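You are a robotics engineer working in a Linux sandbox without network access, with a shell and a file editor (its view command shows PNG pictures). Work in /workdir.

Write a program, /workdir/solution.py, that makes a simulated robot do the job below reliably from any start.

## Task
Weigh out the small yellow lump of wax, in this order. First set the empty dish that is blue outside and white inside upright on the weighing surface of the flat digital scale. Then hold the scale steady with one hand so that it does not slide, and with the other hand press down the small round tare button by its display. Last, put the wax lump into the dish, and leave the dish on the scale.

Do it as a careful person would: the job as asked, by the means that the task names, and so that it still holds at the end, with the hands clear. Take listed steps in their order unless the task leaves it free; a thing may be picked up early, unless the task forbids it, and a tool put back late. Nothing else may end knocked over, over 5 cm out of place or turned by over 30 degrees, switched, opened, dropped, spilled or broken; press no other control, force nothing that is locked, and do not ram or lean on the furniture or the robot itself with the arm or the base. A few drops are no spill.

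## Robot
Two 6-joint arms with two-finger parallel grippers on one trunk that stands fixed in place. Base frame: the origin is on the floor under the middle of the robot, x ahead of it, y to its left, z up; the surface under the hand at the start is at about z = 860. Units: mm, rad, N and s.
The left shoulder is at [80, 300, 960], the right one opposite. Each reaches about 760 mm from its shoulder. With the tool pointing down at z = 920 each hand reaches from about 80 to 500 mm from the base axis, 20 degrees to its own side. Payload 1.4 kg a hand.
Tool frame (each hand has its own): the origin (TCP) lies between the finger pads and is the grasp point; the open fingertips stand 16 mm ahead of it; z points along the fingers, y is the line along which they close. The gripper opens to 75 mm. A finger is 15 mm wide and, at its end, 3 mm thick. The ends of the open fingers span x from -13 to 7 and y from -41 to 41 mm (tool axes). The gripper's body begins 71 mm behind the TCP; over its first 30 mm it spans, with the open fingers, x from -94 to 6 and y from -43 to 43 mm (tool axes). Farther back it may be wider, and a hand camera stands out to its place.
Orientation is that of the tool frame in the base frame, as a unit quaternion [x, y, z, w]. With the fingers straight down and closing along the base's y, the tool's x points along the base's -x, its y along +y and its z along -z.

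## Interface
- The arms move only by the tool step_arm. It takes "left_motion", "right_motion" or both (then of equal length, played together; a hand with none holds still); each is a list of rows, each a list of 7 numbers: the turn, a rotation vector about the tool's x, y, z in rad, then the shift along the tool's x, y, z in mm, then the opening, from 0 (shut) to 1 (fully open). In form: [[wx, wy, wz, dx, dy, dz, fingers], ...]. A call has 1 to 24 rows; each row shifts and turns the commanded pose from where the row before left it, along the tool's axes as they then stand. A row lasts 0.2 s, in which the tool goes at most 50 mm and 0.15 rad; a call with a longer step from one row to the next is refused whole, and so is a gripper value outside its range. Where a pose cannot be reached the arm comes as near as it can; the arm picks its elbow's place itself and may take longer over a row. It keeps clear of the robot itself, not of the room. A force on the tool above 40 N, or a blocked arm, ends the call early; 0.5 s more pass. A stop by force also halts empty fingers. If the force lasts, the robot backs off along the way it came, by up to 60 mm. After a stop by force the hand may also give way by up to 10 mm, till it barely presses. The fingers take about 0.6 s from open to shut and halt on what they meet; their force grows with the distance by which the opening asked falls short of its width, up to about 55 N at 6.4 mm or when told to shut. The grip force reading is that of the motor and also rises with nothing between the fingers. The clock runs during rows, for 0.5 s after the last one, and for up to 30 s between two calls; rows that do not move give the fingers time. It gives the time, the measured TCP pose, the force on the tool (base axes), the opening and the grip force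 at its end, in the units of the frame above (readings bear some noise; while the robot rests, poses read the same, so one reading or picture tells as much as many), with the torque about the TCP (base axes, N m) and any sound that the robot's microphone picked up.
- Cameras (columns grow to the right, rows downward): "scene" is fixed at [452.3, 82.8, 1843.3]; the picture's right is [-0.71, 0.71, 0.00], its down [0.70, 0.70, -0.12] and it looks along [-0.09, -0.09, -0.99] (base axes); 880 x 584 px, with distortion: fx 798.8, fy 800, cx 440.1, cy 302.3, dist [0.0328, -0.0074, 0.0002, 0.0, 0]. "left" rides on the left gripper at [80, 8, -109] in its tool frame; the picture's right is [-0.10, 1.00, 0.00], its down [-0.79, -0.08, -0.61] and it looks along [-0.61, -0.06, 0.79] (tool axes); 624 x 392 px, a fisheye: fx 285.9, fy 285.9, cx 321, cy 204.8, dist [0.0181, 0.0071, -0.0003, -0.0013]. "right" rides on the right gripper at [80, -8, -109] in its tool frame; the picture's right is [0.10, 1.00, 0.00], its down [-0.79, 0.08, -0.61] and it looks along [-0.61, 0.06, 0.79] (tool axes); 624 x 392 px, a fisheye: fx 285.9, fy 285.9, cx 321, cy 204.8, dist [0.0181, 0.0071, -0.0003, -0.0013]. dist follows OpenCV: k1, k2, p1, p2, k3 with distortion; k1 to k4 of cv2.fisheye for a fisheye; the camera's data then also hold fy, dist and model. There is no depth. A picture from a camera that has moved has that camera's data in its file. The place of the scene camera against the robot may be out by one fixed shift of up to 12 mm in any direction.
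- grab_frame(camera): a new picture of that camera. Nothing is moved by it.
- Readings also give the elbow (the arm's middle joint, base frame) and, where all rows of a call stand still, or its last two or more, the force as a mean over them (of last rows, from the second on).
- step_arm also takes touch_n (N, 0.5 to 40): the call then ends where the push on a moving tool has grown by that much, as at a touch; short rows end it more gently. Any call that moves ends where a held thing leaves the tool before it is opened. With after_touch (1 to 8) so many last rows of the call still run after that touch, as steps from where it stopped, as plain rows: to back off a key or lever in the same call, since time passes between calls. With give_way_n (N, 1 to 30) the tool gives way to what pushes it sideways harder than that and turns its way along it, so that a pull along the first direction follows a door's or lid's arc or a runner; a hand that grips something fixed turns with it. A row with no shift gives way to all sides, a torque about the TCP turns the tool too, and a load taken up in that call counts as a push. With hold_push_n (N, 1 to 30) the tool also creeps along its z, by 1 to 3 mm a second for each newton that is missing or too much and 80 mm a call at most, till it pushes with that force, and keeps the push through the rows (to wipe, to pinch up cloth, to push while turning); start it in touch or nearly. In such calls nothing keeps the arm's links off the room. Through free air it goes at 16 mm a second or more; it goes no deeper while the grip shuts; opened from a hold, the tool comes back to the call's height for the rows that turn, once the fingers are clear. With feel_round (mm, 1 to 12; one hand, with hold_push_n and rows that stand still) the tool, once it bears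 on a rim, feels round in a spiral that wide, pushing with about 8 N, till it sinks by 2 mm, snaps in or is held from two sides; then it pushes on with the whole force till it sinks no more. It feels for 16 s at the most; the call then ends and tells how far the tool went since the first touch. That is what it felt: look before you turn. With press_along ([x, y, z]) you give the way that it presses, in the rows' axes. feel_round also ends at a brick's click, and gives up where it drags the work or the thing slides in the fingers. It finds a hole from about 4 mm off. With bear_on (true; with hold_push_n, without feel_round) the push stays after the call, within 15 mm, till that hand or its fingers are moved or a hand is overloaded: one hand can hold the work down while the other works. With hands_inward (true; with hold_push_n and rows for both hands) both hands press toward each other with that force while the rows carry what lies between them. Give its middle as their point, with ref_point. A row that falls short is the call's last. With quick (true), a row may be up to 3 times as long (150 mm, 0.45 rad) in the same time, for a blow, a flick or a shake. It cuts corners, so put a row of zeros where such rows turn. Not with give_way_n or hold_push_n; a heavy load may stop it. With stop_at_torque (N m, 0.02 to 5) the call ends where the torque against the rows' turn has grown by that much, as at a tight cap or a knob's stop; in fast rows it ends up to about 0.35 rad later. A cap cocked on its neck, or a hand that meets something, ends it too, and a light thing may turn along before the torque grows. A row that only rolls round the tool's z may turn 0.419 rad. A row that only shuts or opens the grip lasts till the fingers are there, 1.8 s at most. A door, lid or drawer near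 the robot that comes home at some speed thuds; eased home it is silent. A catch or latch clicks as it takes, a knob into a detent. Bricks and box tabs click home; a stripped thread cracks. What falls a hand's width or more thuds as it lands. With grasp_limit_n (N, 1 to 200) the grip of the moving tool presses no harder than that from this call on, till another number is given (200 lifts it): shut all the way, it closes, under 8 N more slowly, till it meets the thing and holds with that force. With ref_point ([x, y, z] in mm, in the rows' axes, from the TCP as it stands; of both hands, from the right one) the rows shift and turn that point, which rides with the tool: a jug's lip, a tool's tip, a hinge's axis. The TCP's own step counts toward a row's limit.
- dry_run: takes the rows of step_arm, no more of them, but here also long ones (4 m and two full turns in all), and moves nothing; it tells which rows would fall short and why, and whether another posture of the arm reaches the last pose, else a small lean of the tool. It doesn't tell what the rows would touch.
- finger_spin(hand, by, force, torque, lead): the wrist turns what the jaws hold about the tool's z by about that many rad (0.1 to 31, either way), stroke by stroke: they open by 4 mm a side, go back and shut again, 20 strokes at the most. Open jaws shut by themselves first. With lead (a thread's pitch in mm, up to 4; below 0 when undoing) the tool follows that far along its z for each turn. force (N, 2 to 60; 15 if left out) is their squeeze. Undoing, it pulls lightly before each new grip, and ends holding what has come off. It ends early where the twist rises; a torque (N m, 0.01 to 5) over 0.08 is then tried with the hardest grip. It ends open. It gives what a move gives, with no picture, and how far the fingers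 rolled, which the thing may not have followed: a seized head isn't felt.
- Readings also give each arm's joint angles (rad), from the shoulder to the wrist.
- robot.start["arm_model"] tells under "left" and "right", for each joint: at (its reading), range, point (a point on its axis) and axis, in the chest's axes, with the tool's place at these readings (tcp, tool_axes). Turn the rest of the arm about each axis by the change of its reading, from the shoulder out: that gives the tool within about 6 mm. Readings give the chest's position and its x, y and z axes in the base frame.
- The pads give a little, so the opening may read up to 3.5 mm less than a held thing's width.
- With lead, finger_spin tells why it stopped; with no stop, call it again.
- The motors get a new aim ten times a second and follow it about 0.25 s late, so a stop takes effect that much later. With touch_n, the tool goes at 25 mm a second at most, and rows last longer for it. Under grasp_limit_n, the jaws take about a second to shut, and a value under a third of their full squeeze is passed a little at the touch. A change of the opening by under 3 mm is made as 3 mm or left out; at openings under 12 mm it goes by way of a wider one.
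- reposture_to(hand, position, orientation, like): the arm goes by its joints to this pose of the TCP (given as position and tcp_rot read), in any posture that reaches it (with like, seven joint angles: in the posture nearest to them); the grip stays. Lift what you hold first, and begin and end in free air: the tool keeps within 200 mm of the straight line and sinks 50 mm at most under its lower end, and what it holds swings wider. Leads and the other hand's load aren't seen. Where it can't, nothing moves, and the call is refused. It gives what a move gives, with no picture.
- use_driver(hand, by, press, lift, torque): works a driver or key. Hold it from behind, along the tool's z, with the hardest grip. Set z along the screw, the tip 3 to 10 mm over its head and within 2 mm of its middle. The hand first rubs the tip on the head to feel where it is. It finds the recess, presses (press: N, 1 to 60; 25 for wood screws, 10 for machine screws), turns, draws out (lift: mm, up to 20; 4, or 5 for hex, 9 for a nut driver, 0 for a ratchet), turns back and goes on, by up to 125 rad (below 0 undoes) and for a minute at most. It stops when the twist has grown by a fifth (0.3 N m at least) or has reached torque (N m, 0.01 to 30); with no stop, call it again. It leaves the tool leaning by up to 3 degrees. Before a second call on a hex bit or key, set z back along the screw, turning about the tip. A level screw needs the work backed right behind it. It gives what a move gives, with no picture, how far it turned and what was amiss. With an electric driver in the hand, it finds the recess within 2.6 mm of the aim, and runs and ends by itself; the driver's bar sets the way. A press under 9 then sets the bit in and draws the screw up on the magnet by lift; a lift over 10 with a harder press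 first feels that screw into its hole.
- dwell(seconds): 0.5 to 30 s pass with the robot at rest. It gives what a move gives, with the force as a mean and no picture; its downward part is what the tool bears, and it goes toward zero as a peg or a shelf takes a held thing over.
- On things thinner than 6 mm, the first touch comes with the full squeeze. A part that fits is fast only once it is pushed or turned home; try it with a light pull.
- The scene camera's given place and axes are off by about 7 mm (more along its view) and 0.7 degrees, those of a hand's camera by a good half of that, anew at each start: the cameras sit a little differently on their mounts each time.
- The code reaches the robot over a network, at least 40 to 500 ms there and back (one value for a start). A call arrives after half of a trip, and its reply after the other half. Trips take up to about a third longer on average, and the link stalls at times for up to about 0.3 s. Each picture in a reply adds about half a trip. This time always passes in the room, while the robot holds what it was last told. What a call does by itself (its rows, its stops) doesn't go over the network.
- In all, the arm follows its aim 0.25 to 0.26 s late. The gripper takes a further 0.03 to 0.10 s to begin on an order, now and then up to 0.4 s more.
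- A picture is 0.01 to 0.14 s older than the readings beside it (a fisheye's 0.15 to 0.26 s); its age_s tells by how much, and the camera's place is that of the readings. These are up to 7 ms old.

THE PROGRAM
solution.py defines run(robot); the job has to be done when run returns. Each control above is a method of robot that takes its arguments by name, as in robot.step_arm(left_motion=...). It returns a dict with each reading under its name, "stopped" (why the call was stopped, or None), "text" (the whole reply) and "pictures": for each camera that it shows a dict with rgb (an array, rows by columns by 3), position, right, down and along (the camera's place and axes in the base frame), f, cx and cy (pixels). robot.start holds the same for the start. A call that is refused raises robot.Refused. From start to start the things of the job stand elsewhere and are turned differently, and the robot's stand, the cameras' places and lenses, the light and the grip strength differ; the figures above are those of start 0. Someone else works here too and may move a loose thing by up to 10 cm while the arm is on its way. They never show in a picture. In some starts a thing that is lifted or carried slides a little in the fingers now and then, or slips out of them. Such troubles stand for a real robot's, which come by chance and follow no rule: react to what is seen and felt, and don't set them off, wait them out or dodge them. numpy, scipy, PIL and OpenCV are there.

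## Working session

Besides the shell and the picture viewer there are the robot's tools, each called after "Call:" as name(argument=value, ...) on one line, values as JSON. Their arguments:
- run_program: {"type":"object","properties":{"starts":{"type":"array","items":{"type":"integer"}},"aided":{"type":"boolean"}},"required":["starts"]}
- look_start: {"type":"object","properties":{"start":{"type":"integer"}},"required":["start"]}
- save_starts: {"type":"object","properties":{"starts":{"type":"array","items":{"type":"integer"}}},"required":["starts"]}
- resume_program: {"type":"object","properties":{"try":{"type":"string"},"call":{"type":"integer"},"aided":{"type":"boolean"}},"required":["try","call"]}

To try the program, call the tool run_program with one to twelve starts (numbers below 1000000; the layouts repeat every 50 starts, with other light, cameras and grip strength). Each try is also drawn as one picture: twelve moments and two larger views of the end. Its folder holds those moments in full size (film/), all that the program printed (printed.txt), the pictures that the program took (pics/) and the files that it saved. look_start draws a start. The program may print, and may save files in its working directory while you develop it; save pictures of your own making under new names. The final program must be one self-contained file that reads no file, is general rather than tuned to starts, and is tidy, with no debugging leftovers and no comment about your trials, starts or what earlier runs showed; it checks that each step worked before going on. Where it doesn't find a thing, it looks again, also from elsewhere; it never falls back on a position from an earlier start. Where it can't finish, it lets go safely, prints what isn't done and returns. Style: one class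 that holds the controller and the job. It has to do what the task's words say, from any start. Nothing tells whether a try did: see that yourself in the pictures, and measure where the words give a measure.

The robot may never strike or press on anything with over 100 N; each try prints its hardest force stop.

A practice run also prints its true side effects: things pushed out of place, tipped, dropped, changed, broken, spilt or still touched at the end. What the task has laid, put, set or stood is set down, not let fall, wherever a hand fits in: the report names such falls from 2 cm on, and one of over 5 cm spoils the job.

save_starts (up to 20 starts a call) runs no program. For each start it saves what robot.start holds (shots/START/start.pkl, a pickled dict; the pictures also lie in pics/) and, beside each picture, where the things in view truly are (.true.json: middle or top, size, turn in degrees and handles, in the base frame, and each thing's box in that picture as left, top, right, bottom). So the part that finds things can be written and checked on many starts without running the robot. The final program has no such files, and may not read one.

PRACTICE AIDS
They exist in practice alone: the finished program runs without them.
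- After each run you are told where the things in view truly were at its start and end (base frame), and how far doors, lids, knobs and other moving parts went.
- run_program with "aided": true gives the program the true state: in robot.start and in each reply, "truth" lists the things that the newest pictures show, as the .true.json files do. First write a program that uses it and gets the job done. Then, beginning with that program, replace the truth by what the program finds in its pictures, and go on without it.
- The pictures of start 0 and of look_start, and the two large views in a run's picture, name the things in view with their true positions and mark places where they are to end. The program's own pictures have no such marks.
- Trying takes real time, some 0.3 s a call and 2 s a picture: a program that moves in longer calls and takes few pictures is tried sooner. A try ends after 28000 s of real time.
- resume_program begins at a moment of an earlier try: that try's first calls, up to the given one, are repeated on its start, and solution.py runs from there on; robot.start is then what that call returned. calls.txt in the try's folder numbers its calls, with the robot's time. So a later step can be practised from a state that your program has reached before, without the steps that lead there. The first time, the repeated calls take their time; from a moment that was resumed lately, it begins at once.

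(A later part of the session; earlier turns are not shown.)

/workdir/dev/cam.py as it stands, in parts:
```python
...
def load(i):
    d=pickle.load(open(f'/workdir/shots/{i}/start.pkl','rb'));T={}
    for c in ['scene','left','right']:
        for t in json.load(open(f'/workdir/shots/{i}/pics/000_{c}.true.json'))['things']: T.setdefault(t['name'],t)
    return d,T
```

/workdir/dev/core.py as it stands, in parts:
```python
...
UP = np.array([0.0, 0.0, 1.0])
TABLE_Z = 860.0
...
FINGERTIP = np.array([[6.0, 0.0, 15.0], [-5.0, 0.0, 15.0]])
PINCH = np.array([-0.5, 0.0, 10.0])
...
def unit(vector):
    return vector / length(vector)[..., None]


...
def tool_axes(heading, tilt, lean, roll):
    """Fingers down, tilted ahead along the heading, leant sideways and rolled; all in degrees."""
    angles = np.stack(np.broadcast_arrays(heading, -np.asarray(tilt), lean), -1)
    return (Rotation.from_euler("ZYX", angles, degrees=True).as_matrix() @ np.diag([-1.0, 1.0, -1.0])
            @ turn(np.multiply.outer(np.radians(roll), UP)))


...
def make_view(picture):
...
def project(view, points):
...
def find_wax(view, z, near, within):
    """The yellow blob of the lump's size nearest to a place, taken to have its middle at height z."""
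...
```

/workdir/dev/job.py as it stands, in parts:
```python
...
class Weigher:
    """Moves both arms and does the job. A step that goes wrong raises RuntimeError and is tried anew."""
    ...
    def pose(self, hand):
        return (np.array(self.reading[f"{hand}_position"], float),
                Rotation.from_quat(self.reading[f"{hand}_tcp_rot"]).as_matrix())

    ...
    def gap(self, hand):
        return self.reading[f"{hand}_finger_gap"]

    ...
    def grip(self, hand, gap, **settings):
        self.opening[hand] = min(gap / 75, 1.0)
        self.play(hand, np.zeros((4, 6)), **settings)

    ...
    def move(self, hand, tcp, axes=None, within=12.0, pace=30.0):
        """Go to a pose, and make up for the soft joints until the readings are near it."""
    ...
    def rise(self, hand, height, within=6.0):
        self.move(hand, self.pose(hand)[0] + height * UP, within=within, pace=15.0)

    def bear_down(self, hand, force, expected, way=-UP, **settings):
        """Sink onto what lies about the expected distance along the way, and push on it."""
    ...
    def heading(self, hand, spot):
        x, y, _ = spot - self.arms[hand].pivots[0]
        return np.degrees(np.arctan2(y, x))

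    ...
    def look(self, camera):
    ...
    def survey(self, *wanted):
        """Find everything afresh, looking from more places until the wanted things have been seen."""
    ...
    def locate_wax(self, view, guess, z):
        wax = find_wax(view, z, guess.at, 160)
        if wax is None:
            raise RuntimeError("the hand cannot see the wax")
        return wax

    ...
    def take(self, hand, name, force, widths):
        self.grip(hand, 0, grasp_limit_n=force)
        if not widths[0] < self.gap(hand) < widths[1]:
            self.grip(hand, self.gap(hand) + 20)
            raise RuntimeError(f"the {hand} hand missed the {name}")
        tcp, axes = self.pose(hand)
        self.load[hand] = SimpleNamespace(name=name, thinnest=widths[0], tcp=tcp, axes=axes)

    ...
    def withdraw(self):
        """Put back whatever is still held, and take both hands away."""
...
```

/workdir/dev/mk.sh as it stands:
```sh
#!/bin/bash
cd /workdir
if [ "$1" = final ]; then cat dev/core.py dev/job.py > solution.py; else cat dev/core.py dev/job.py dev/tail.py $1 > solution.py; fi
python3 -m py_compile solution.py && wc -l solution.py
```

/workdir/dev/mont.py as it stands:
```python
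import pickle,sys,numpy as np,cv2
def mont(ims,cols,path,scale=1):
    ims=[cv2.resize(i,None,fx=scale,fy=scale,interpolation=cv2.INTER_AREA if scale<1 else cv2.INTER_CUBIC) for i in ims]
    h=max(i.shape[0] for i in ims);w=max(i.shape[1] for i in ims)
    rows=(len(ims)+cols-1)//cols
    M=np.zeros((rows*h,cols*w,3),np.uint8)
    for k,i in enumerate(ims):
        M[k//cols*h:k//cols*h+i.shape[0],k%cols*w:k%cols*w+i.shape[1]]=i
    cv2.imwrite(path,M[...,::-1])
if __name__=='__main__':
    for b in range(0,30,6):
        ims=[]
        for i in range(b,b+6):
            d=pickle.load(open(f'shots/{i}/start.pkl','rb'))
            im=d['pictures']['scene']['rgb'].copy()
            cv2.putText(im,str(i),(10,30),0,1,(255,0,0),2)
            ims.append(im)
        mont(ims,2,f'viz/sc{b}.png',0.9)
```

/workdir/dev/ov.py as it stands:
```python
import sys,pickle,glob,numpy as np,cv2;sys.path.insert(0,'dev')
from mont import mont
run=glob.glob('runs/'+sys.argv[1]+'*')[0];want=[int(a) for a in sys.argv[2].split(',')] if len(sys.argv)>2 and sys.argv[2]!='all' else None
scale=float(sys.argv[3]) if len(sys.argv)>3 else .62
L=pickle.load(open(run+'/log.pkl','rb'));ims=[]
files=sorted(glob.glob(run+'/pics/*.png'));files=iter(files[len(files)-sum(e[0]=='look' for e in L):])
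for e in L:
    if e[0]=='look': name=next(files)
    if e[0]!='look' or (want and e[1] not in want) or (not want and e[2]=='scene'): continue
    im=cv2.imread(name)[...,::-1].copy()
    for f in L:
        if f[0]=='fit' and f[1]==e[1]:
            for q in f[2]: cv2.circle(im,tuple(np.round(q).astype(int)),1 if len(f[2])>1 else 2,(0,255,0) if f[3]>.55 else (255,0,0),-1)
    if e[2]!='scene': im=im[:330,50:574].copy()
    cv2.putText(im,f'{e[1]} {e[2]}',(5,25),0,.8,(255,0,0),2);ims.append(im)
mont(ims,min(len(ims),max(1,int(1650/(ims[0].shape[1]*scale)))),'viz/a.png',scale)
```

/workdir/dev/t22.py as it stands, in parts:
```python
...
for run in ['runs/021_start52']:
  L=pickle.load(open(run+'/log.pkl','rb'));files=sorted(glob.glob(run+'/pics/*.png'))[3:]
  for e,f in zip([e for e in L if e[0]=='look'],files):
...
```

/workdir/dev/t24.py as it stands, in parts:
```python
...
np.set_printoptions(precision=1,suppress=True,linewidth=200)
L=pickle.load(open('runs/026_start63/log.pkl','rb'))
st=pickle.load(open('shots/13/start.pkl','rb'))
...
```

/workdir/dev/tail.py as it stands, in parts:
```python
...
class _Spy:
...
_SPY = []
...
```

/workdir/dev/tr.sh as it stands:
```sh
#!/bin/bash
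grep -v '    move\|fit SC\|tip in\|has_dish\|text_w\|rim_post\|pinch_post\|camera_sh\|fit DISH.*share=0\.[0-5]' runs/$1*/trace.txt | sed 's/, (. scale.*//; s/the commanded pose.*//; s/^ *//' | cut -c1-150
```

View /workdir/viz/a.png

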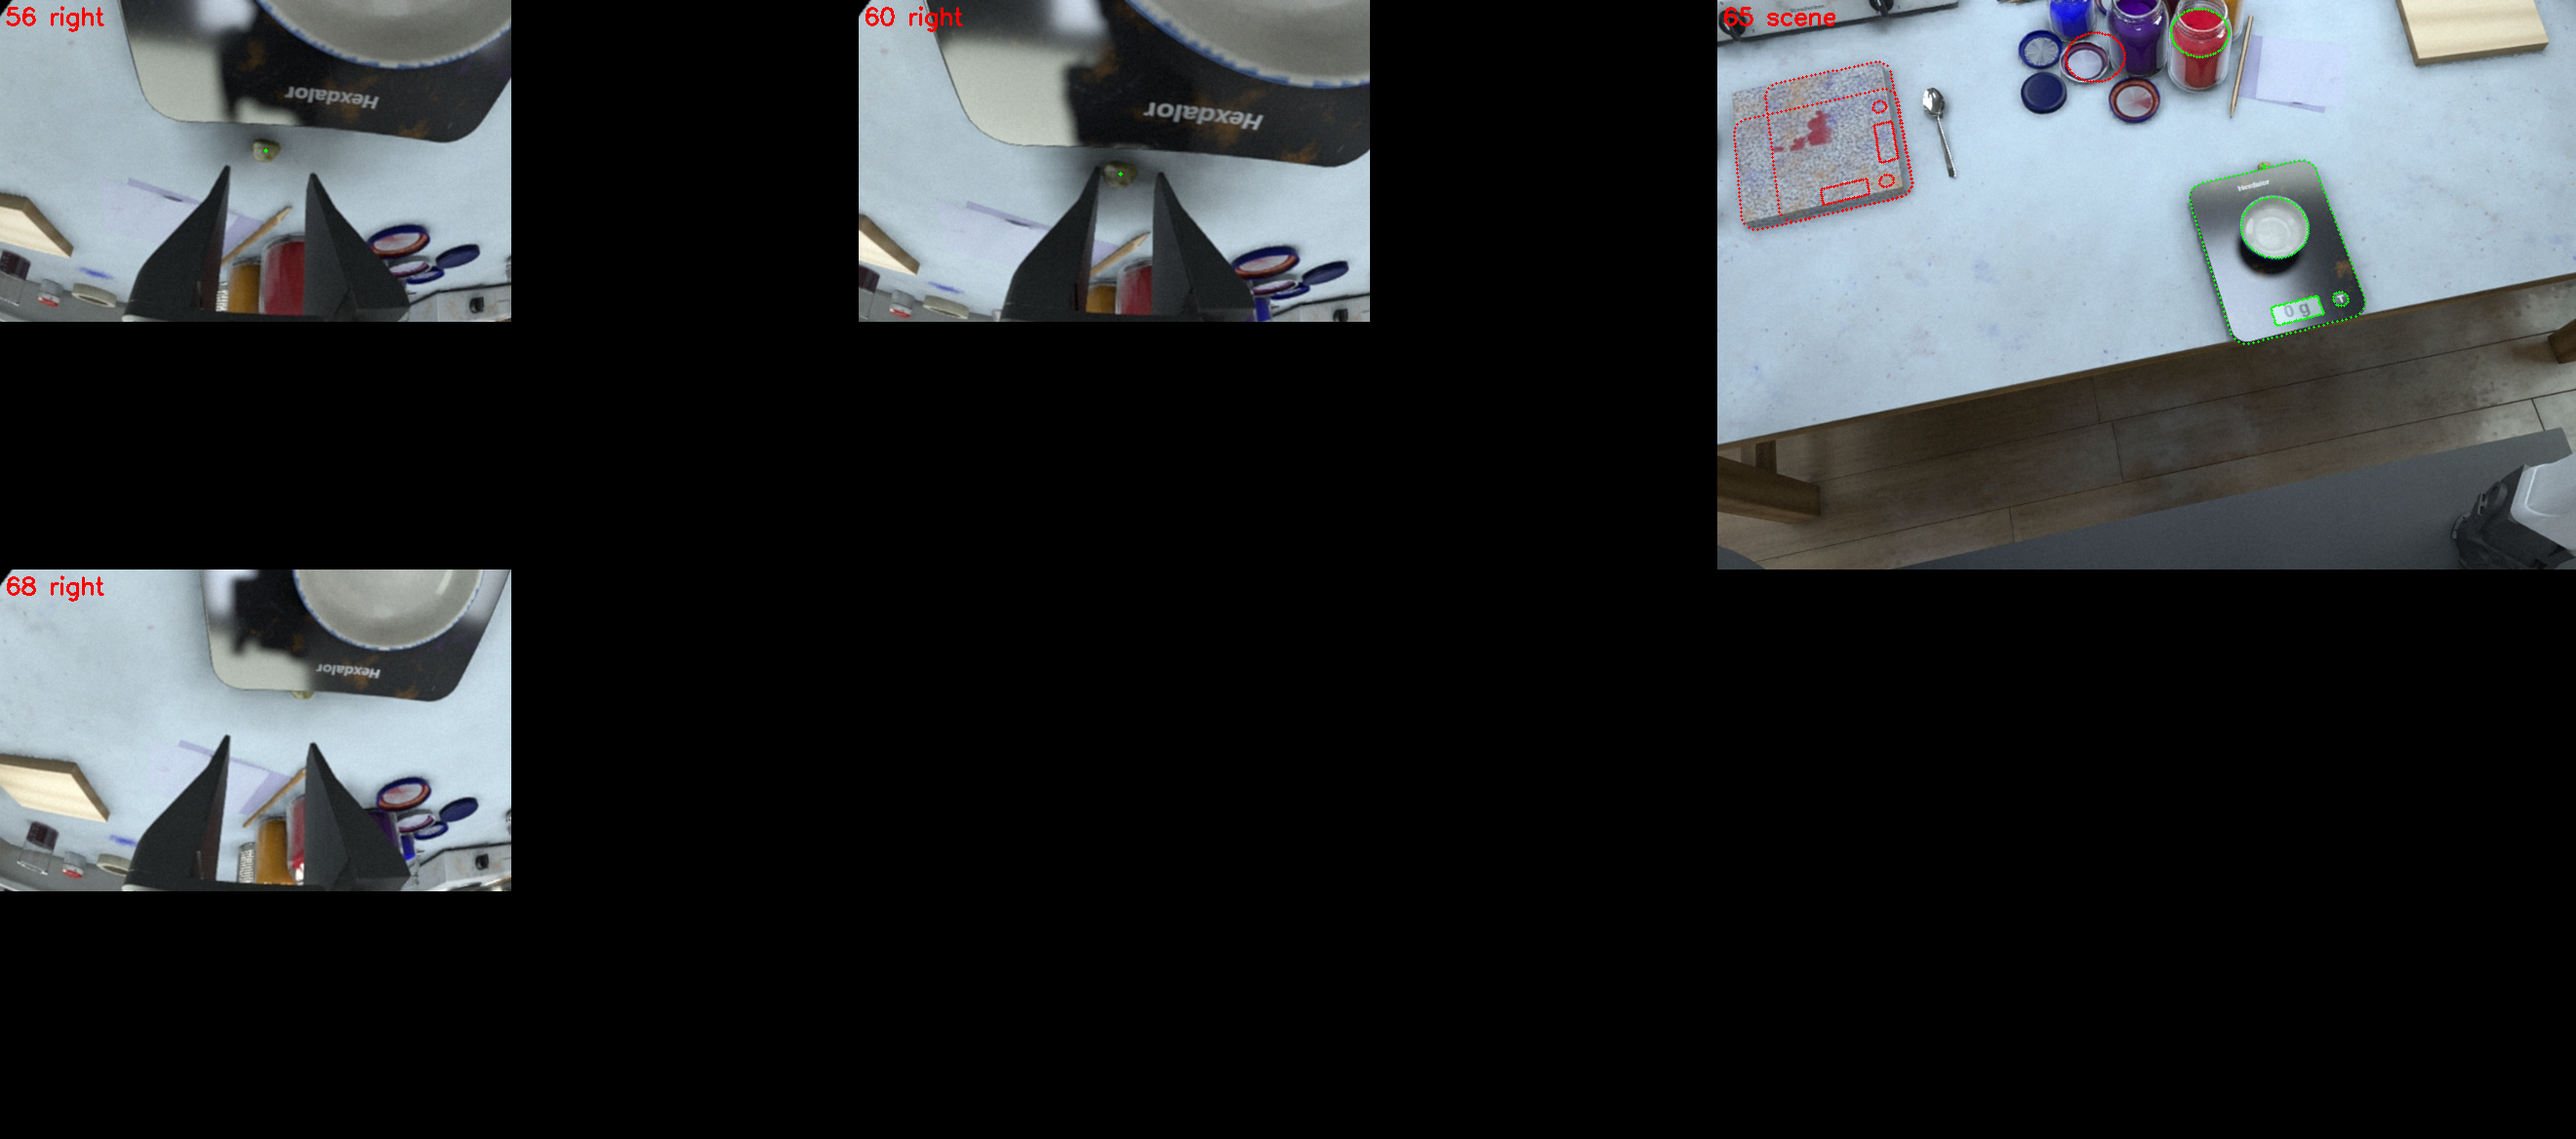

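```bash
cd /workdir; cat > dev/t25.py <<'E'
import sys,pickle,glob,json,re,numpy as np,cv2
sys.path.insert(0,'dev')
from core import *
from mont import mont
np.set_printoptions(precision=1,suppress=True,linewidth=200)
def pic(name):
    d=json.load(open(name[:-4]+'.json'));d['rgb']=cv2.imread(name)[...,::-1].copy();return d
ims=[]
for run in sorted(glob.glob('runs/02[1567]_*')):
    try:L=pickle.load(open(run+'/log.pkl','rb'))
    except: continue
    files=sorted(glob.glob(run+'/pics/*.png'));files=files[len(files)-sum(e[0]=='look' for e in L):]
    looks=[e for e in L if e[0]=='look'];name={e[1]:f for e,f in zip(looks,files)}
    steps_={e[1]:e for e in L if e[0]=='step'}
    sh=re.findall(r'camera_shift  -> \[(.*)\]',open(run+'/trace.txt').read())
    if len(sh)<2: continue
    shift={h:np.array(s.split(),float) for h,s in zip(('left','right'),sh)}
    for e in looks:
        n=e[1]
        if n+1 in steps_ and steps_[n+1][2].get('grasp_limit_n')==8:
            h=e[2];r=e[3];tcp=np.array(r[h+'_position']);R=Rotation.from_quat(r[h+'_tcp_rot']).as_matrix()
            v=make_view(pic(name[n]));v.at+=R@shift[h]
            z=tcp[2]+min(FINGERTIP@R[2])
            out=[]
            for dz in (0,5):
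                w=find_wax(v,z+dz,tcp,60); out.append((w.at-tcp)@R)
            T={t['name']:t for t in e[4] or []}
            nxt=[steps_[k][3][h+'_finger_gap'] for k in (n+1,n+2,n+3) if k in steps_]
            print(run[5:],n,'tilt %3.0f'%np.degrees(np.arcsin(-R[2,0])),'ztip %.1f'%z,out[0],out[1],nxt)
            im=v.rgb.copy();c=project(v,tcp+R@FINGERTIP[0]).astype(int)
            im=cv2.resize(im[c[1]-35:c[1]+35,c[0]-45:c[0]+45],None,fx=2.5,fy=2.5,interpolation=cv2.INTER_CUBIC)
            cv2.putText(im,f'{run[13:]} {n} {nxt[0]}',(3,14),0,.5,(255,0,0),1);ims.append(im)
mont(ims,7,'viz/a.png',1)
E
python3 dev/t25.py
```

```text
021_start19 63 tilt  21 ztip 863.8 [ 1.6 -3.9 16.7] [ 5.7 -4.   9.7] [15.9, 15.9, 15.9]
021_start29 84 tilt -23 ztip 857.8 [-5.1 -0.5 15. ] [-2.  -0.7 10.8] [15.5, 15.5, 15.5]
021_start5 63 tilt  -3 ztip 860.6 [-2.   3.7 15.1] [ 1.2  3.2 10.3] [17.1, 17.1, 17.1]
021_start60 62 tilt  -3 ztip 861.7 [-2.3  2.4 15.1] [ 0.8  2.1 10.3] [16.6, 16.6, 16.6]
021_start62 77 tilt -21 ztip 857.2 [-2.3 -0.1 16. ] [ 0.4 -0.3 11.7] [16.2, 0.0, 0.0]
021_start62 97 tilt -22 ztip 857.1 [-4.3  2.2 15.3] [-1.5  1.9 11. ] [16.5, 16.5, 16.5]
021_start63 99 tilt -18 ztip 871.3 [-2.2  0.1 15.9] [ 0.7 -0.2 11.6] [17.0, 17.0, 17.0]
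021_start8 70 tilt  38 ztip 856.7 [ 6.  -0.2 15. ] [13.6 -0.8  2.7] [16.3, 16.3, 16.3]
025_start53 110 tilt   0 ztip 860.3 [ 1.8  3.8 15. ] [ 4.9  3.3 10. ] [15.4, 15.4, 15.4]
025_start70 402 tilt  -3 ztip 862.3 [-2.2  3.9 15.1] [ 1.   3.5 10.3] [14.5, 14.5, 14.5]
026_start51 74 tilt  -6 ztip 858.6 [-2.1 -1.7 15.3] [ 1.  -2.  10.6] [9.9, 8.3, 8.3]
026_start54 61 tilt  -3 ztip 862.2 [-2.6  3.3 15.1] [ 0.7  2.8 10.3] [16.8, 16.8, 16.8]
026_start54 78 tilt  -0 ztip 861.4 [-2.3  3.7 15. ] [ 1.1  3.2 10. ] [8.8, 8.8, 8.8]
026_start56 71 tilt -25 ztip 859.6 [-3.7  2.1 15.6] [-0.9  1.6 11.4] [16.8, 16.8, 16.8]
026_start57 60 tilt  -3 ztip 861.5 [-2.3 -3.4 15.1] [ 0.9 -3.7 10.2] [15.0, 15.0, 15.0]
026_start59 66 tilt  -2 ztip 861.9 [ 0.7 -2.5 15.2] [ 3.8 -2.6 10.4] [16.4, 16.4, 16.4]
026_start63 99 tilt  27 ztip 871.3 [ 0.4  0.8 17.9] [5.9 0.  9.4] [15.1, 15.1, 15.1]
026_start64 84 tilt  -2 ztip 861.8 [-3.  -0.2 15.1] [ 0.6 -0.5 10.2] [14.9, 14.9, 14.9]
026_start66 73 tilt -12 ztip 861.4 [-3.1 -1.4 15.4] [-0.  -1.5 10.9] [17.2, 17.2, 17.2]
027_start65 84 tilt  34 ztip 864.9 [ 2.7  0.  17.2] [ 8.4 -0.6  7.4] [15.1, 15.1, 15.1]
027_start67 73 tilt  -3 ztip 859.2 [-2.5 -1.1 15.1] [ 0.7 -1.2 10.3] [16.5, 16.5, 16.5]
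027_start68 66 tilt  24 ztip 863.1 [ 0.7 -1.8 17.3] [ 5.3 -2.2  9.8] [15.0, 15.0, 15.0]
027_start69 60 tilt  21 ztip 864.0 [ 2.  -4.  16.5] [ 6.4 -4.3  9.5] [0.0, 20.0, 20.0]
027_start71 71 tilt  21 ztip 860.3 [-0.1  0.9 17.4] [ 4.6  0.1 10.2] [15.2, 15.2, 15.2]
027_start72 100 tilt  -3 ztip 865.9 [ 0.6 -2.7 15.3] [ 3.4 -2.9 10.5] [15.4, 0.0, 0.0]
027_start72 125 tilt  -3 ztip 864.6 [ 1.7  3.1 15.2] [ 4.5  2.7 10.3] [15.7, 15.7, 15.7]
027_start72 162 tilt  -3 ztip 865.5 [ 0.2  3.7 15.2] [ 3.   3.3 10.3] [14.8, 14.8, 14.8]
027_start72 195 tilt  -3 ztip 865.5 [ 1.4  4.  15.3] [ 4.2  3.6 10.4] [14.8, 14.8, 14.8]
027_start72 234 tilt  -6 ztip 865.3 [-3.  -0.5 15.2] [-0.1 -0.7 10.5] [15.1, 15.1, 15.1]
027_start72 276 tilt  -9 ztip 865.7 [-2.3 -3.8 15.4] [ 0.5 -3.9 10.8] [14.8, 14.8, 14.8]
027_start72 315 tilt  -6 ztip 865.3 [-0.7 -1.3 15.5] [ 2.2 -1.5 10.8] [15.1, 15.1, 15.1]
027_start72 353 tilt  -6 ztip 865.4 [-1.3  0.9 15.4] [ 1.5  0.7 10.6] [14.8, 14.8, 14.8]
027_start73 66 tilt  -2 ztip 860.4 [ 0.4 -1.2 15.2] [ 3.5 -1.6 10.3] [15.2, 15.2, 15.2]
027_start74 64 tilt -25 ztip 864.2 [-3.8 -2.6 15.5] [-1.  -2.7 11.3] [16.5, 16.5, 16.5]
027_start75 63 tilt  -3 ztip 861.0 [-0.4  2.  15.2] [ 2.8  1.5 10.3] [16.4, 16.4, 16.4]
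027_start76 64 tilt  -3 ztip 861.6 [-1.2  0.6 15.2] [ 1.9  0.3 10.3] [16.2, 16.2, 16.2]
027_start76 87 tilt  28 ztip 881.0 [ 3.4 -2.5 16.4] [ 8.3 -2.8  8.1] [15.1, 15.1, 15.1]
```

View /workdir/viz/a.png

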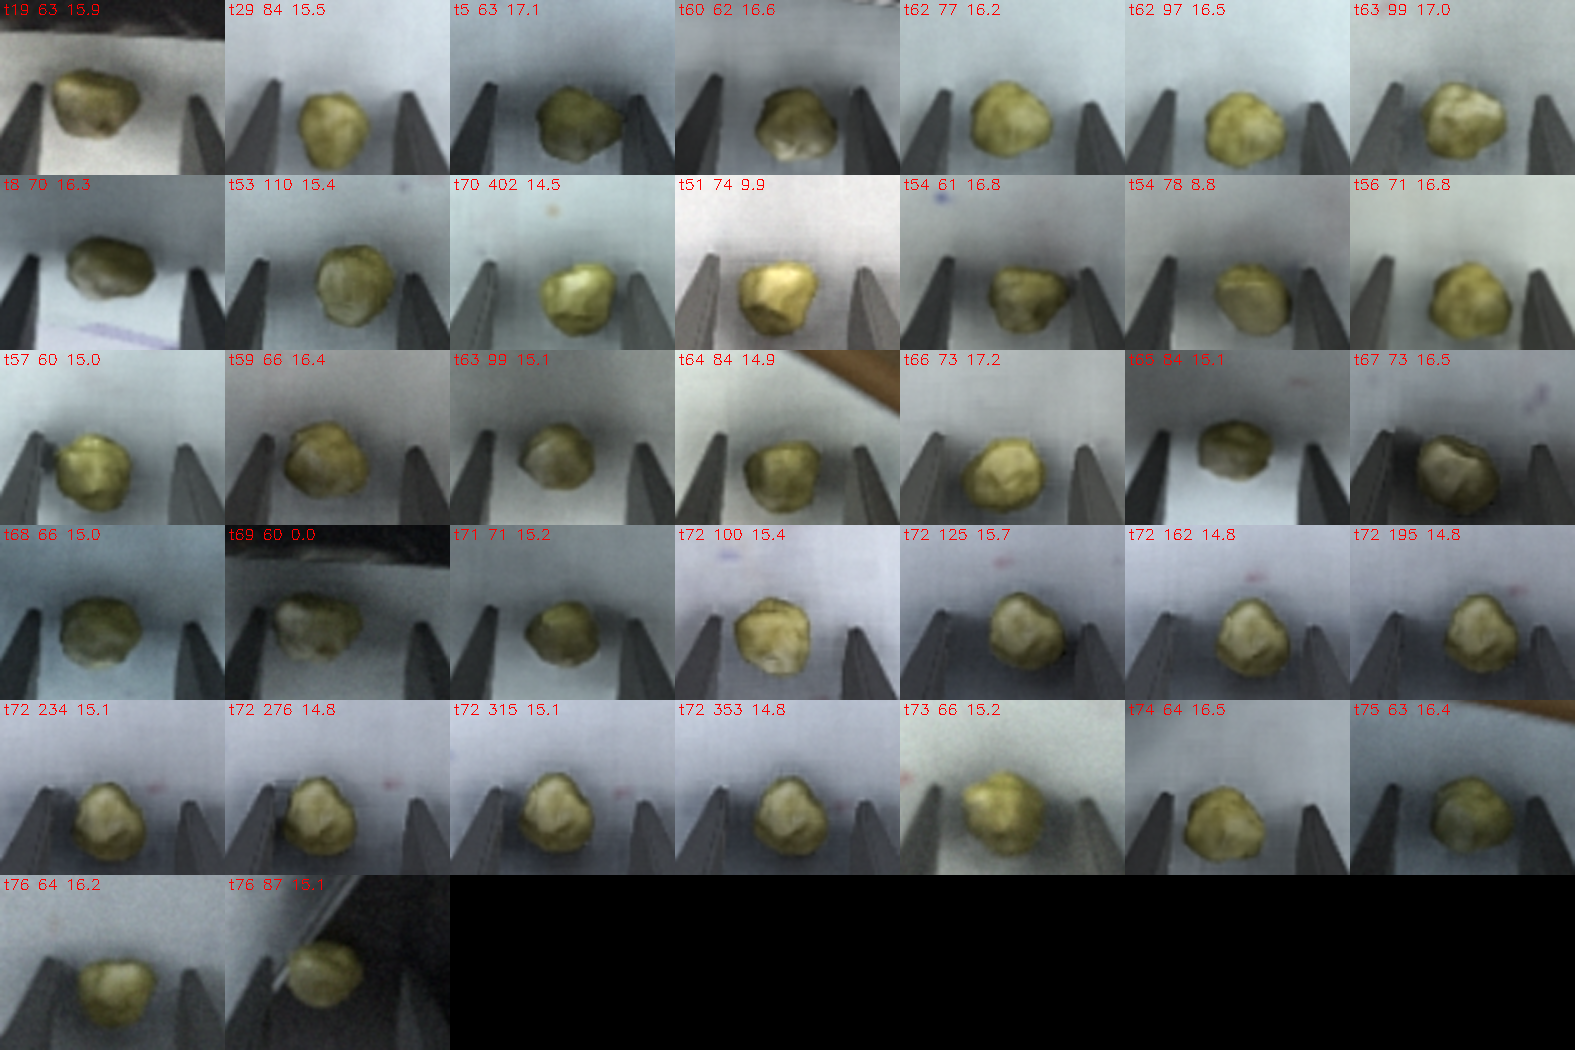

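```bash
cd /workdir; cat dev/exp10.py | head -40; cat dev/exp9.py; grep -n "FINGERTIP @ axes\|PINCH" dev/job_b1.py dev/core_b*.py | cut -c1-200; python3 - <<'E'
import json
for s in range(30):
    import glob
    f=glob.glob(f'shots/{s}/**/*scene.true.json',recursive=True)[0]
    d=json.load(open(f)); d=d if isinstance(d,list) else d['things']
    T={t['name']:t for t in d}
    if s==0: print(T['wax lump'])
    print(s,T['wax lump']['centre'][:2],T['pigment scale']['centre'][:2],end=' | ')
E
```

```text
def run(robot):
    np.set_printoptions(precision=2)
    r=robot.start; arm=read_arm(r,'right'); q=np.array(r['right_joint angles'])[arm.used]
    for goal in [(.75,.75,a,1.72,-1.) for a in (1.2,1.3,1.4,1.45,1.5,1.4,1.3)]+[(.84,.76,a,1.72,-1.96) for a in (1.3,1.4,1.45,1.5,1.3)]:
        g=np.r_[.33,goal]; n=int(np.abs(g-q).max()/.1)+4
        P,A=forward(arm,q+np.linspace(0,1,n+1)[:,None]*(g-q))[:2]; B=A[:-1].transpose(0,2,1)
        rows=np.c_[turn_of(B@A[1:]),(B@np.diff(P,axis=0)[...,None])[...,0],np.full(n,.5)].tolist()
        r=robot.step_arm(right_motion=rows); q=g
        print(goal,np.array(r['right_joint angles'])[arm.used]-g,r['stopped'] or '')

def run(robot):
    _SPY.append(_Spy(robot)); W=Weigher(_SPY[0])
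    for k in range(4):
        try:
            W.withdraw(); W.survey("scale","dish")
            if on_pan(W.dish,W.scale,28): break
            W.place_dish()
        except RuntimeError as e: print(str(e)[:90])
    _pickle.dump(_LOG, open('log.pkl', 'wb'))
dev/job_b1.py:160:        tcp = ground - (axes @ PINCH) * [1, 1, 0] - np.outer((axes[:, 2] @ FINGERTIP.T).min(1), UP)
dev/job_b1.py:398:            wax = self.locate_wax(self.look(hand), wax, tcp[2] + min(FINGERTIP @ axes[2]))
dev/job_b1.py:399:            off = (wax.at - tcp - axes @ PINCH) * [1, 1, 0]
dev/core_b1.py:42:PINCH = np.array([-0.5, 0.0, 10.0])
dev/core_b2.py:42:PINCH = np.array([-0.5, 0.0, 10.0])
{'name': 'wax lump', 'centre': [504.0, -311.0, 865.0], 'size': [18.0, 16.0, 10.0], 'yaw': -34.0, 'tilt': 0, 'foot_top_z': [860.0, 870.0], 'box': [167, 205, 182, 218]}
0 [504.0, -311.0] [500.0, -21.0] | 1 [539.0, -276.0] [546.0, -103.0] | 2 [510.0, -244.0] [597.0, -44.0] | 3 [479.0, -275.0] [548.0, -66.0] | 4 [450.0, -206.0] [528.0, -21.0] | 5 [436.0, -369.0] [507.0, -123.0] | 6 [599.0, -236.0] [478.0, -17.0] | 7 [481.0, -244.0] [565.0, -20.0] | 8 [671.0, -196.0] [599.0, 10.0] | 9 [458.0, -293.0] [498.0, -12.0] | 10 [534.0, -157.0] [545.0, -38.0] | 11 [545.0, -278.0] [586.0, -91.0] | 12 [612.0, -271.0] [532.0, -100.0] | 13 [584.0, -190.0] [545.0, -20.0] | 14 [413.0, -210.0] [531.0, -46.0] | 15 [640.0, -247.0] [590.0, -81.0] | 16 [562.0, -219.0] [544.0, 11.0] | 17 [524.0, -306.0] [566.0, -38.0] | 18 [599.0, -404.0] [480.0, -186.0] | 19 [583.0, -185.0] [441.0, -165.0] | 20 [505.0, -377.0] [589.0, -109.0] | 21 [597.0, -214.0] [477.0, -55.0] | 22 [500.0, -407.0] [459.0, -127.0] | 23 [435.0, -208.0] [470.0, -30.0] | 24 [587.0, -214.0] [475.0, -100.0] | 25 [462.0, -249.0] [532.0, -93.0] | 26 [490.0, -175.0] [539.0, -16.0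] | 27 [571.0, -383.0] [525.0, -100.0] | 28 [509.0, -243.0] [616.0, -18.0] | 29 [613.0, -264.0] [517.0, -107.0] | 
```

```bash
cd /workdir; cat > dev/exp12.py <<'E'

def run(robot):
    _SPY.append(_Spy(robot)); W=Weigher(_SPY[0]); h='right'
    try:
        W.withdraw(); W.survey("scale","dish","wax")
        W.grip(h,40); wax=W.wax
        tilts=(24,-18) if wax.at[1]>-340 else (36,0)
        for tilt in tilts:
            axes=tool_axes(W.heading(h,wax.at),tilt,0,0)
            def plan(w): return SimpleNamespace(tcp=np.r_[w.at[:2],TABLE_Z]-(axes@PINCH)*[1,1,0]-min(FINGERTIP@axes[2])*UP,axes=axes)
            back=unit(axes[:,0]*[1,1,0])
            for d in (12,9,6,3,0,-3,-6):
                W.grip(h,40)
                W.move(h,plan(wax).tcp+30*UP,axes,within=6.)
                wax=W.locate_wax(W.look(h),wax,865)
                W.move(h,plan(wax).tcp+16*UP+d*back,axes,within=2.5,pace=10.)
                W.bear_down(h,1,16); W.grip(h,27)
                tcp,R=W.pose(h); v=W.look(h); z=tcp[2]+min(FINGERTIP@R[2])
                a,b=[(W.locate_wax(v,wax,z+dz).at-tcp)@R for dz in (0,5)]
                W.grip(h,0,grasp_limit_n=8); g0=W.gap(h); g1=g2=0
                if g0>3:
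                    try:
                        W.move(h,tcp+12*UP,within=8.,pace=16.); W.grip(h,0); g1=W.gap(h)
                        W.look(h)
                        W.bear_down(h,1,12); g2=W.gap(h)
                    except RuntimeError as e: pass
                W.grip(h,40); W.rise(h,25)
                print(tilt,d,a,b,g0,g1,g2)
    except Exception: print(_tb.format_exc()[-400:])
    _pickle.dump(_LOG, open('log.pkl', 'wb'))
E
dev/mk.sh dev/exp12.py
```

```text
1105 solution.py
```

Call:
run_program(starts=[0,17,27,20], aided=true)

```text
start 0: the program ran to its end; ended at 31 s after 14 calls; force stops 0; side effects: none; picture: runs/028_start0/film.png
truly, at the start (base frame, mm): weighing dish middle [492.0, 168.0, 875.0], turned 171.0 degrees; pigment scale pan top [518.0, -23.0, 878.0], turned -95.0 degrees; pigment scale middle [500.0, -21.0, 869.0], turned -95.0 degrees; pigment scale tare button middle [409.0, -68.0, 879.0], slid to -0.0 (shut 0.0, open 2.0); wax lump middle [504.0, -311.0, 865.0], turned -34.0 degrees; white tissue middle [747.0, -174.0, 861.0], its own corners [[718.0, -100.0, 861.0], [677.0, -212.0, 860.0], [775.0, -248.0, 860.0], [816.0, -136.0, 862.0]], 100% lying open; pigment spoon middle [750.0, 325.0, 867.0], turned 5.0 degrees; lilac tissue middle [749.0, -153.0, 860.0], its own corners [[727.0, -76.0, 860.0], [676.0, -184.0, 860.0], [771.0, -229.0, 860.0], [822.0, -121.0, 860.0]], 100% lying open; recipe card middle [480.0, -680.0, 860.0], its own corners [[438.0, -619.0, 860.0], [447.0, -746.0, 860.0], [522.0, -741.0, 860.0], [513.0, -614.0, 860.0]], 100% lying open; batch stamp middle [630.0, -620.0, 899.0], turned -90.0 degrees; birch painting panel middle [780.0, -420.0, 869.0], turned -94.0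 degrees; navy jar lid middle [784.0, 181.0, 865.0], turned -90.0 degrees; granite grinding slab middle [765.0, 485.0, 870.0], turned -87.0 degrees; red-stained jar lid middle [747.0, 63.0, 865.0], turned 90.0 degrees; pencil middle [771.0, -92.0, 863.0], turned 157.0 degrees
truly, at the end (base frame, mm): weighing dish middle [492.0, 168.0, 875.0], turned 171.0 degrees; pigment scale pan top [518.0, -23.0, 878.0], turned -95.0 degrees; pigment scale middle [500.0, -21.0, 869.0], turned -95.0 degrees; pigment scale tare button middle [409.0, -68.0, 879.0], slid to -0.0 (shut 0.0, open 2.0); wax lump middle [514.0, -305.0, 865.0], turned -5.0 degrees; white tissue middle [747.0, -174.0, 861.0], its own corners [[718.0, -100.0, 861.0], [677.0, -212.0, 860.0], [775.0, -248.0, 860.0], [816.0, -136.0, 862.0]], 100% lying open; lilac tissue middle [749.0, -153.0, 860.0], its own corners [[727.0, -76.0, 860.0], [676.0, -184.0, 860.0], [771.0, -229.0, 860.0], [822.0, -121.0, 860.0]], 100% lying open; birch painting panel middle [780.0, -420.0, 869.0], turned -94.0 degrees; batch stamp middle [630.0, -620.0, 899.0], turned -90.0 degrees; pencil middle [771.0, -92.0, 863.0], turned 157.0 degrees; recipe card middle [480.0, -680.0, 860.0], its own corners [[438.0, -619.0, 860.0], [447.0, -746.0, 860.0], [522.0, -741.0, 860.0], [513.0, -614.0, 860.0]], 100% lying open; red pigment jar middle [782.0, -33.0, 917.0], turned -90.0 degrees; porcelain muller middle [685.0, 660.0, 911.0], turned -90.0 degrees; ochre pigment jar middle [844.0, -78.0, 918.0], turned -90.0 degrees; sponge middle [780.0, -620.0, 876.0]; dried dye root middle [852.0, -82.0, 951.0], turned -141.0 degrees
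truly, parts that move: pigment scale tare button slides from 0 (shut) to 2 (open) mm: -0 at the start, -0 to -0 on the way, -0 at the end
^^^^^^^^
  File "solution.py", line 559, in grip
    self.play(hand, np.zeros((4, 6)), **settings)
    ~~~~~~~~~^^^^^^^^^^^^^^^^^^^^^^^^^^^^^^^^^^^^
  File "solution.py", line 554, in play
    raise RuntimeError(f"the {hand} hand was stopped ({stop})")
RuntimeError: the right hand was stopped (stopped in row 1 (right hand): the held thing left the tool; the commanded pose is now the measured one)

start 17: the program ran to its end; ended at 316 s after 194 calls; force stops 0; side effects: none; picture: runs/028_start17/film.png
truly, at the start (base frame, mm): weighing dish middle [592.0, 281.0, 875.0], turned 156.0 degrees; pigment scale pan top [584.0, -36.0, 878.0], turned -83.0 degrees; pigment scale middle [566.0, -38.0, 869.0], turned -83.0 degrees; pigment scale tare button middle [488.0, -104.0, 879.0], slid to -0.0 (shut 0.0, open 2.0); wax lump middle [524.0, -306.0, 865.0], turned 138.0 degrees; recipe card middle [530.0, -680.0, 860.0], its own corners [[488.0, -619.0, 860.0], [497.0, -746.0, 860.0], [572.0, -741.0, 860.0], [563.0, -614.0, 860.0]], 100% lying open; white tissue middle [797.0, -174.0, 861.0], its own corners [[768.0, -100.0, 861.0], [727.0, -212.0, 860.0], [825.0, -248.0, 860.0], [866.0, -136.0, 862.0]], 100% lying open; pigment spoon middle [800.0, 325.0, 867.0], turned 5.0 degrees; lilac tissue middle [799.0, -153.0, 860.0], its own corners [[777.0, -76.0, 860.0], [726.0, -184.0, 860.0], [821.0, -229.0, 860.0], [872.0, -121.0, 860.0]], 100% lying open; batch stamp middle [680.0, -620.0, 899.0], turned -90.0 degrees
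truly, at the end (base frame, mm): weighing dish middle [592.0, 281.0, 875.0], turned 156.0 degrees; pigment scale pan top [584.0, -36.0, 878.0], turned -83.0 degrees; pigment scale middle [566.0, -38.0, 869.0], turned -83.0 degrees; pigment scale tare button middle [488.0, -104.0, 879.0], slid to -0.0 (shut 0.0, open 2.0); wax lump middle [574.0, -316.0, 865.0], turned 124.0 degrees; white tissue middle [797.0, -174.0, 861.0], its own corners [[768.0, -100.0, 861.0], [727.0, -212.0, 860.0], [825.0, -248.0, 860.0], [866.0, -136.0, 862.0]], 100% lying open; lilac tissue middle [799.0, -153.0, 860.0], its own corners [[777.0, -76.0, 860.0], [726.0, -184.0, 860.0], [821.0, -229.0, 860.0], [872.0, -121.0, 860.0]], 100% lying open; birch painting panel middle [830.0, -420.0, 869.0], turned -94.0 degrees; pencil middle [821.0, -92.0, 863.0], turned 157.0 degrees; batch stamp middle [680.0, -620.0, 899.0], turned -90.0 degrees; red pigment jar middle [832.0, -33.0, 917.0], turned -90.0 degrees; ochre pigment jar middle [894.0, -78.0, 918.0], turned -90.0 degrees; dried dye root middle [906.0, -83.0, 951.0], turned -115.0 degrees; dried dye root middle [912.0, -88.0, 952.0], turned -119.0 degrees; sponge middle [830.0, -620.0, 876.0]; pestle middle [557.0, 829.0, 954.0], turned -34.0 degrees
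truly, parts that move: pigment scale tare button slides from 0 (shut) to 2 (open) mm: -0 at the start, -0 to -0 on the way, -0 at the end
24 12 [-15.2  -0.1  25.1] [-9.2 -0.8 16.7] 0.0 0 0
24 9 [-12.6   4.   23.7] [-7.   3.  15.5] 0.0 0 0
24 6 [-11.6  -2.   23. ] [-6.  -2.6 15. ] 0.0 0 0
24 3 [-9.6  1.2 22. ] [-4.2  0.5 14.1] 0.0 0 0
24 0 [-0.3  0.3 18. ] [ 4.7 -0.4 10.1] 17.0 17.0 17.0
24 -3 [ 1.4  0.8 17.1] [6.3 0.1 9.3] 17.2 17.2 17.2
24 -6 [ 4.2  0.9 15.8] [8.9 0.1 8.1] 16.8 16.8 16.8
-18 12 [-11.   -1.2  17.5] [-6.9 -1.7 11.8] 0.0 0 0
-18 9 [-6.5 -1.7 18.7] [-2.1 -2.2 12.2] 14.3 14.5 14.5
-18 6 [-5.7 -0.7 18.6] [-1.3 -1.3 12. ] 14.3 0 0
-18 3 [ 0.9  0.6 16.8] [ 5.2 -0.  10. ] 14.9 14.9 14.9
-18 0 [ 5.5  0.2 15.2] [ 9.6 -0.4  8.3] 14.7 14.7 14.7
-18 -3 [ 6.  -1.1 15. ] [10.  -1.7  8.3] 14.7 14.7 14.7
-18 -6 [10.8  0.3 13.2] [14.6 -0.4  6.4] 0.0 0 0

start 27: the program ran to its end; ended at 313 s after 199 calls; force stops 0; side effects: none; picture: runs/028_start27/film.png
truly, at the start (base frame, mm): weighing dish middle [464.0, 79.0, 875.0], turned -33.0 degrees; pigment scale pan top [543.0, -100.0, 878.0], turned -90.0 degrees; pigment scale middle [525.0, -100.0, 869.0], turned -90.0 degrees; pigment scale tare button middle [439.0, -155.0, 879.0], slid to -0.0 (shut 0.0, open 2.0); wax lump middle [571.0, -383.0, 865.0], turned 2.0 degrees; white tissue middle [747.0, -274.0, 861.0], its own corners [[718.0, -200.0, 861.0], [677.0, -312.0, 860.0], [775.0, -348.0, 860.0], [816.0, -236.0, 862.0]], 100% lying open; lilac tissue middle [749.0, -253.0, 860.0], its own corners [[727.0, -176.0, 860.0], [676.0, -284.0, 860.0], [771.0, -329.0, 860.0], [822.0, -221.0, 860.0]], 100% lying open; granite grinding slab middle [765.0, 385.0, 870.0], turned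 -87.0 degrees; pigment spoon middle [750.0, 225.0, 867.0], turned 5.0 degrees; porcelain muller middle [685.0, 560.0, 911.0], turned -90.0 degrees; pencil middle [771.0, -192.0, 863.0], turned 157.0 degrees; red pigment jar middle [782.0, -133.0, 917.0], turned -90.0 degrees; mortar middle [536.0, 710.0, 905.0], turned -60.0 degrees; birch painting panel middle [780.0, -520.0, 869.0], turned -94.0 degrees; red-stained jar lid middle [747.0, -37.0, 865.0], turned 90.0 degrees; navy jar lid middle [784.0, 81.0, 865.0], turned -90.0 degrees
truly, at the end (base frame, mm): weighing dish middle [464.0, 79.0, 875.0], turned -33.0 degrees; pigment scale pan top [543.0, -100.0, 878.0], turned -90.0 degrees; pigment scale middle [525.0, -100.0, 869.0], turned -90.0 degrees; pigment scale tare button middle [439.0, -155.0, 879.0], slid to -0.0 (shut 0.0, open 2.0); wax lump middle [547.0, -320.0, 865.0], turned -80.0 degrees; white tissue middle [747.0, -274.0, 861.0], its own corners [[718.0, -200.0, 861.0], [677.0, -312.0, 860.0], [775.0, -348.0, 860.0], [816.0, -236.0, 862.0]], 100% lying open; lilac tissue middle [749.0, -253.0, 860.0], its own corners [[727.0, -176.0, 860.0], [676.0, -284.0, 860.0], [771.0, -329.0, 860.0], [822.0, -221.0, 860.0]], 100% lying open; pencil middle [771.0, -192.0, 863.0], turned 157.0 degrees; birch painting panel middle [780.0, -520.0, 869.0], turned -94.0 degrees; red pigment jar middle [782.0, -133.0, 917.0], turned -90.0 degrees; mortar middle [536.0, 710.0, 905.0], turned -60.0 degrees; ochre pigment jar middle [844.0, -178.0, 918.0], turned -90.0 degrees; dried dye root middle [856.0, -183.0, 951.0], turned -115.0 degrees; dried dye root middle [862.0, -188.0, 952.0], turned -119.0 degrees; red-stained jar lid middle [747.0, -37.0, 865.0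], turned 90.0 degrees; violet pigment jar middle [820.0, -58.0, 917.0], turned -90.0 degrees
truly, parts that move: pigment scale tare button slides from 0 (shut) to 2 (open) mm: -0 at the start, -0 to -0 on the way, -0 at the end
36 12 [ 1.7 -4.3 18.1] [ 8.1 -4.5  7.3] 0.3 0 0
36 9 [ 7.9 -5.5 13.6] [13.9 -5.5  2.9] 0.0 0 0
36 6 [ 6.1 -3.2 14.9] [12.3 -3.5  3.9] 16.5 16.5 16.5
36 3 [ 7.6 -3.6 13.8] [13.5 -3.8  3.3] 15.8 15.8 15.8
36 0 [ 9.9 -4.  12.2] [15.6 -4.2  1.7] 0.0 0 0
36 -3 [13.3 -4.5  9.4] [18.9 -4.7 -1. ] 0.0 0 0
36 -6 [14.7 -3.5  8.7] [19.9 -3.7 -1.3] 0.0 0 0
0 12 [-7.2 -3.7 17.4] [-3.4 -3.8 11.6] 16.8 16.8 16.8
0 9 [ 1.8 -3.6 15.9] [ 5.4 -3.7 10. ] 16.8 16.8 16.8
0 6 [-6.9 -1.8 17.3] [-3.1 -2.  11.5] 16.8 16.8 16.5
0 3 [ 2.3 -2.7 15.8] [ 5.7 -2.9  9.9] 17.2 17.2 17.2
0 0 [ 2.  -2.2 15.8] [ 5.4 -2.3 10. ] 16.2 16.2 16.2
0 -3 [ 6.4 -1.9 14.9] [ 9.7 -2.1  9.1] 16.5 16.5 16.5
0 -6 [13.5 -3.5 13.3] [16.5 -3.6  7.5] 0.0 0 0

start 20: the program ran to its end; ended at 135 s after 81 calls; force stops 0; side effects: none; picture: runs/028_start20/film.png
truly, at the start (base frame, mm): weighing dish middle [722.0, 70.0, 875.0], turned -65.0 degrees; pigment scale pan top [607.0, -110.0, 878.0], turned -92.0 degrees; pigment scale middle [589.0, -109.0, 869.0], turned -92.0 degrees; pigment scale tare button middle [501.0, -161.0, 879.0], slid to -0.0 (shut 0.0, open 2.0); wax lump middle [505.0, -377.0, 865.0], turned 42.0 degrees; white tissue middle [797.0, -274.0, 861.0], its own corners [[768.0, -200.0, 861.0], [727.0, -312.0, 860.0], [825.0, -348.0, 860.0], [866.0, -236.0, 862.0]], 100% lying open; lilac tissue middle [799.0, -253.0, 860.0], its own corners [[777.0, -176.0, 860.0], [726.0, -284.0, 860.0], [821.0, -329.0, 860.0], [872.0, -221.0,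 860.0]], 100% lying open; porcelain muller middle [735.0, 560.0, 911.0], turned -90.0 degrees; granite grinding slab middle [815.0, 385.0, 870.0], turned -87.0 degrees; pigment spoon middle [800.0, 225.0, 867.0], turned 5.0 degrees; pencil middle [821.0, -192.0, 863.0], turned 157.0 degrees; mortar middle [586.0, 710.0, 905.0], turned -60.0 degrees
truly, at the end (base frame, mm): weighing dish middle [722.0, 70.0, 875.0], turned -65.0 degrees; pigment scale pan top [607.0, -110.0, 878.0], turned -92.0 degrees; pigment scale middle [589.0, -109.0, 869.0], turned -92.0 degrees; pigment scale tare button middle [501.0, -161.0, 879.0], slid to -0.0 (shut 0.0, open 2.0); wax lump middle [509.0, -409.0, 865.0], turned 48.0 degrees; white tissue middle [797.0, -274.0, 861.0], its own corners [[768.0, -200.0, 861.0], [727.0, -312.0, 860.0], [825.0, -348.0, 860.0], [866.0, -236.0, 862.0]], 100% lying open; lilac tissue middle [799.0, -253.0, 860.0], its own corners [[777.0, -176.0, 860.0], [726.0, -284.0, 860.0], [821.0, -329.0, 860.0], [872.0, -221.0, 860.0]], 100% lying open; birch painting panel middle [830.0, -520.0, 869.0], turned -94.0 degrees; mortar middle [586.0, 710.0, 905.0], turned -60.0 degrees; batch stamp middle [680.0, -720.0, 899.0], turned -90.0 degrees; recipe card middle [530.0, -780.0, 860.0], its own corners [[488.0, -719.0, 860.0], [497.0, -846.0, 860.0], [572.0, -841.0, 860.0], [563.0, -714.0, 860.0]], 100% lying open; pencil middle [821.0, -192.0, 863.0], turned 157.0 degrees; red pigment jar middle [832.0, -133.0, 917.0], turned -90.0 degrees; porcelain muller middle [735.0, 560.0, 911.0], turned -90.0 degrees; sponge middle [830.0, -720.0, 876.0]; ochre pigment jar middle [894.0, -178.0, 918.0], turned -90.0 degrees
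truly, parts that move: pigment scale tare button slides from 0 (shut) to 2 (open) mm: -0 at the start, -0 to -0 on the way, -0 at the end
36 12 [-5.3  4.5 23.7] [ 4.   3.6 10.2] 0.0 0 0
36 9 [-2.9  3.9 21.8] [6.1 3.  8.6] 0.0 0 0
36 6 [-0.9  5.1 20. ] [7.3 4.2 7.9] 0.0 0 0
36 3 [ 0.9  4.5 18.7] [9.  3.7 6.6] 0.0 0 0
36 0 [ 6.8  3.4 14.4] [14.6  2.6  2.2] 16.8 16.8 16.8
36 -3 [13.4  4.   9.3] [20.7  3.2 -2.6] 0.0 0 0
^^^^^^^^
  File "solution.py", line 559, in grip
    self.play(hand, np.zeros((4, 6)), **settings)
    ~~~~~~~~~^^^^^^^^^^^^^^^^^^^^^^^^^^^^^^^^^^^^
  File "solution.py", line 554, in play
    raise RuntimeError(f"the {hand} hand was stopped ({stop})")
RuntimeError: the right hand was stopped (stopped in row 4 (right hand): the held thing left the tool; the commanded pose is now the measured one)
```

```bash
cd /workdir; grep -v 'tip in\|    move' runs/027_start72/trace.txt | sed -n '/#126 /,/#137 /p' | sed 's/, (. scale.*//; s/^ *//' | cut -c1-170; python3 dev/ov.py 027_start72 134,172,205,244,286,325 1
```

```text
#126 t300.7 r 4 {'grasp_limit_n': 8} [ 514.4 -409.4  879.7] F [2.7 0.6 2.4] g 15.7 11.7  
#127 t302.1 r 4  [ 513.2 -409.9  890.4] F [-4.1  0.3 -0.3] g 15.7 12.1  
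#128 t303.6 r 4  [ 513.3 -409.9  890.4] F [-3.3  0.9 -1.4] g 15.7 12.5  
#129 t305.4 r 5  [ 513.5 -408.8  911. ] F [-12.6   1.   -1.7] g 15.7 11.6  
pinch_posture  -> <tcp=[ 500.3 -119.3  900.5] axes=R(slant 0 hd 0 x[ 0.7 -0.7  0. ]) cost=10.23>
#130 t307.9 r 8  [ 508.8 -339.1  907.8] F [ 1.9  0.3 -1. ] g 15.7 11.4  
#131 t310.1 r 8  [ 505.6 -273.9  913.3] F [ 2.3 -0.4 -1.4] g 15.7 11.8  
#132 t312.6 r 9  [ 507.7 -203.2  920.3] F [-4.9 -1.6 -0.4] g 15.7 11.4  
#133 t314.5 r 5  [ 505.5 -205.2  944.1] F [9.2 3.3 1.4] g 15.7 11.6  
#134 look right [('g dish', [489.0, -121.0, 893.0], 0), ('x lump', [505.0, -218.0, 928.0], 4)
fit DISH -> <at=[ 486.9 -112.3  909. ] yaw=0.00 mark=0.55 share=1.00>
has_dish_colours  -> False
fit DISH -> <at=[721.9  46.3 845.5] yaw=0.00 mark=0.65 share=0.98>
fit DISH -> <at=[ 487.  -112.3  909.1] yaw=0.00 mark=0.55 share=1.00>
fit DISH -> <at=[ 467.3 -198.7  922. ] yaw=0.00 mark=0.31 share=0.44>
has_dish_colours  -> False
has_dish_colours  -> False
withdraw 
#135 t317.5 r 4  [ 505.3 -204.9  944.2] F [ 3.7  0.7 -0.1] g 15.7 11.9  
#136 t319.8 r 8  [ 507.1 -272.3  944.4] F [3.5 0.4 0.5] g 15.7 11.7  
#137 t322.3 r 9  [ 510.8 -341.7  946.7] F [-4.6  0.6 -0.7] g 15.7 11.3  
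```

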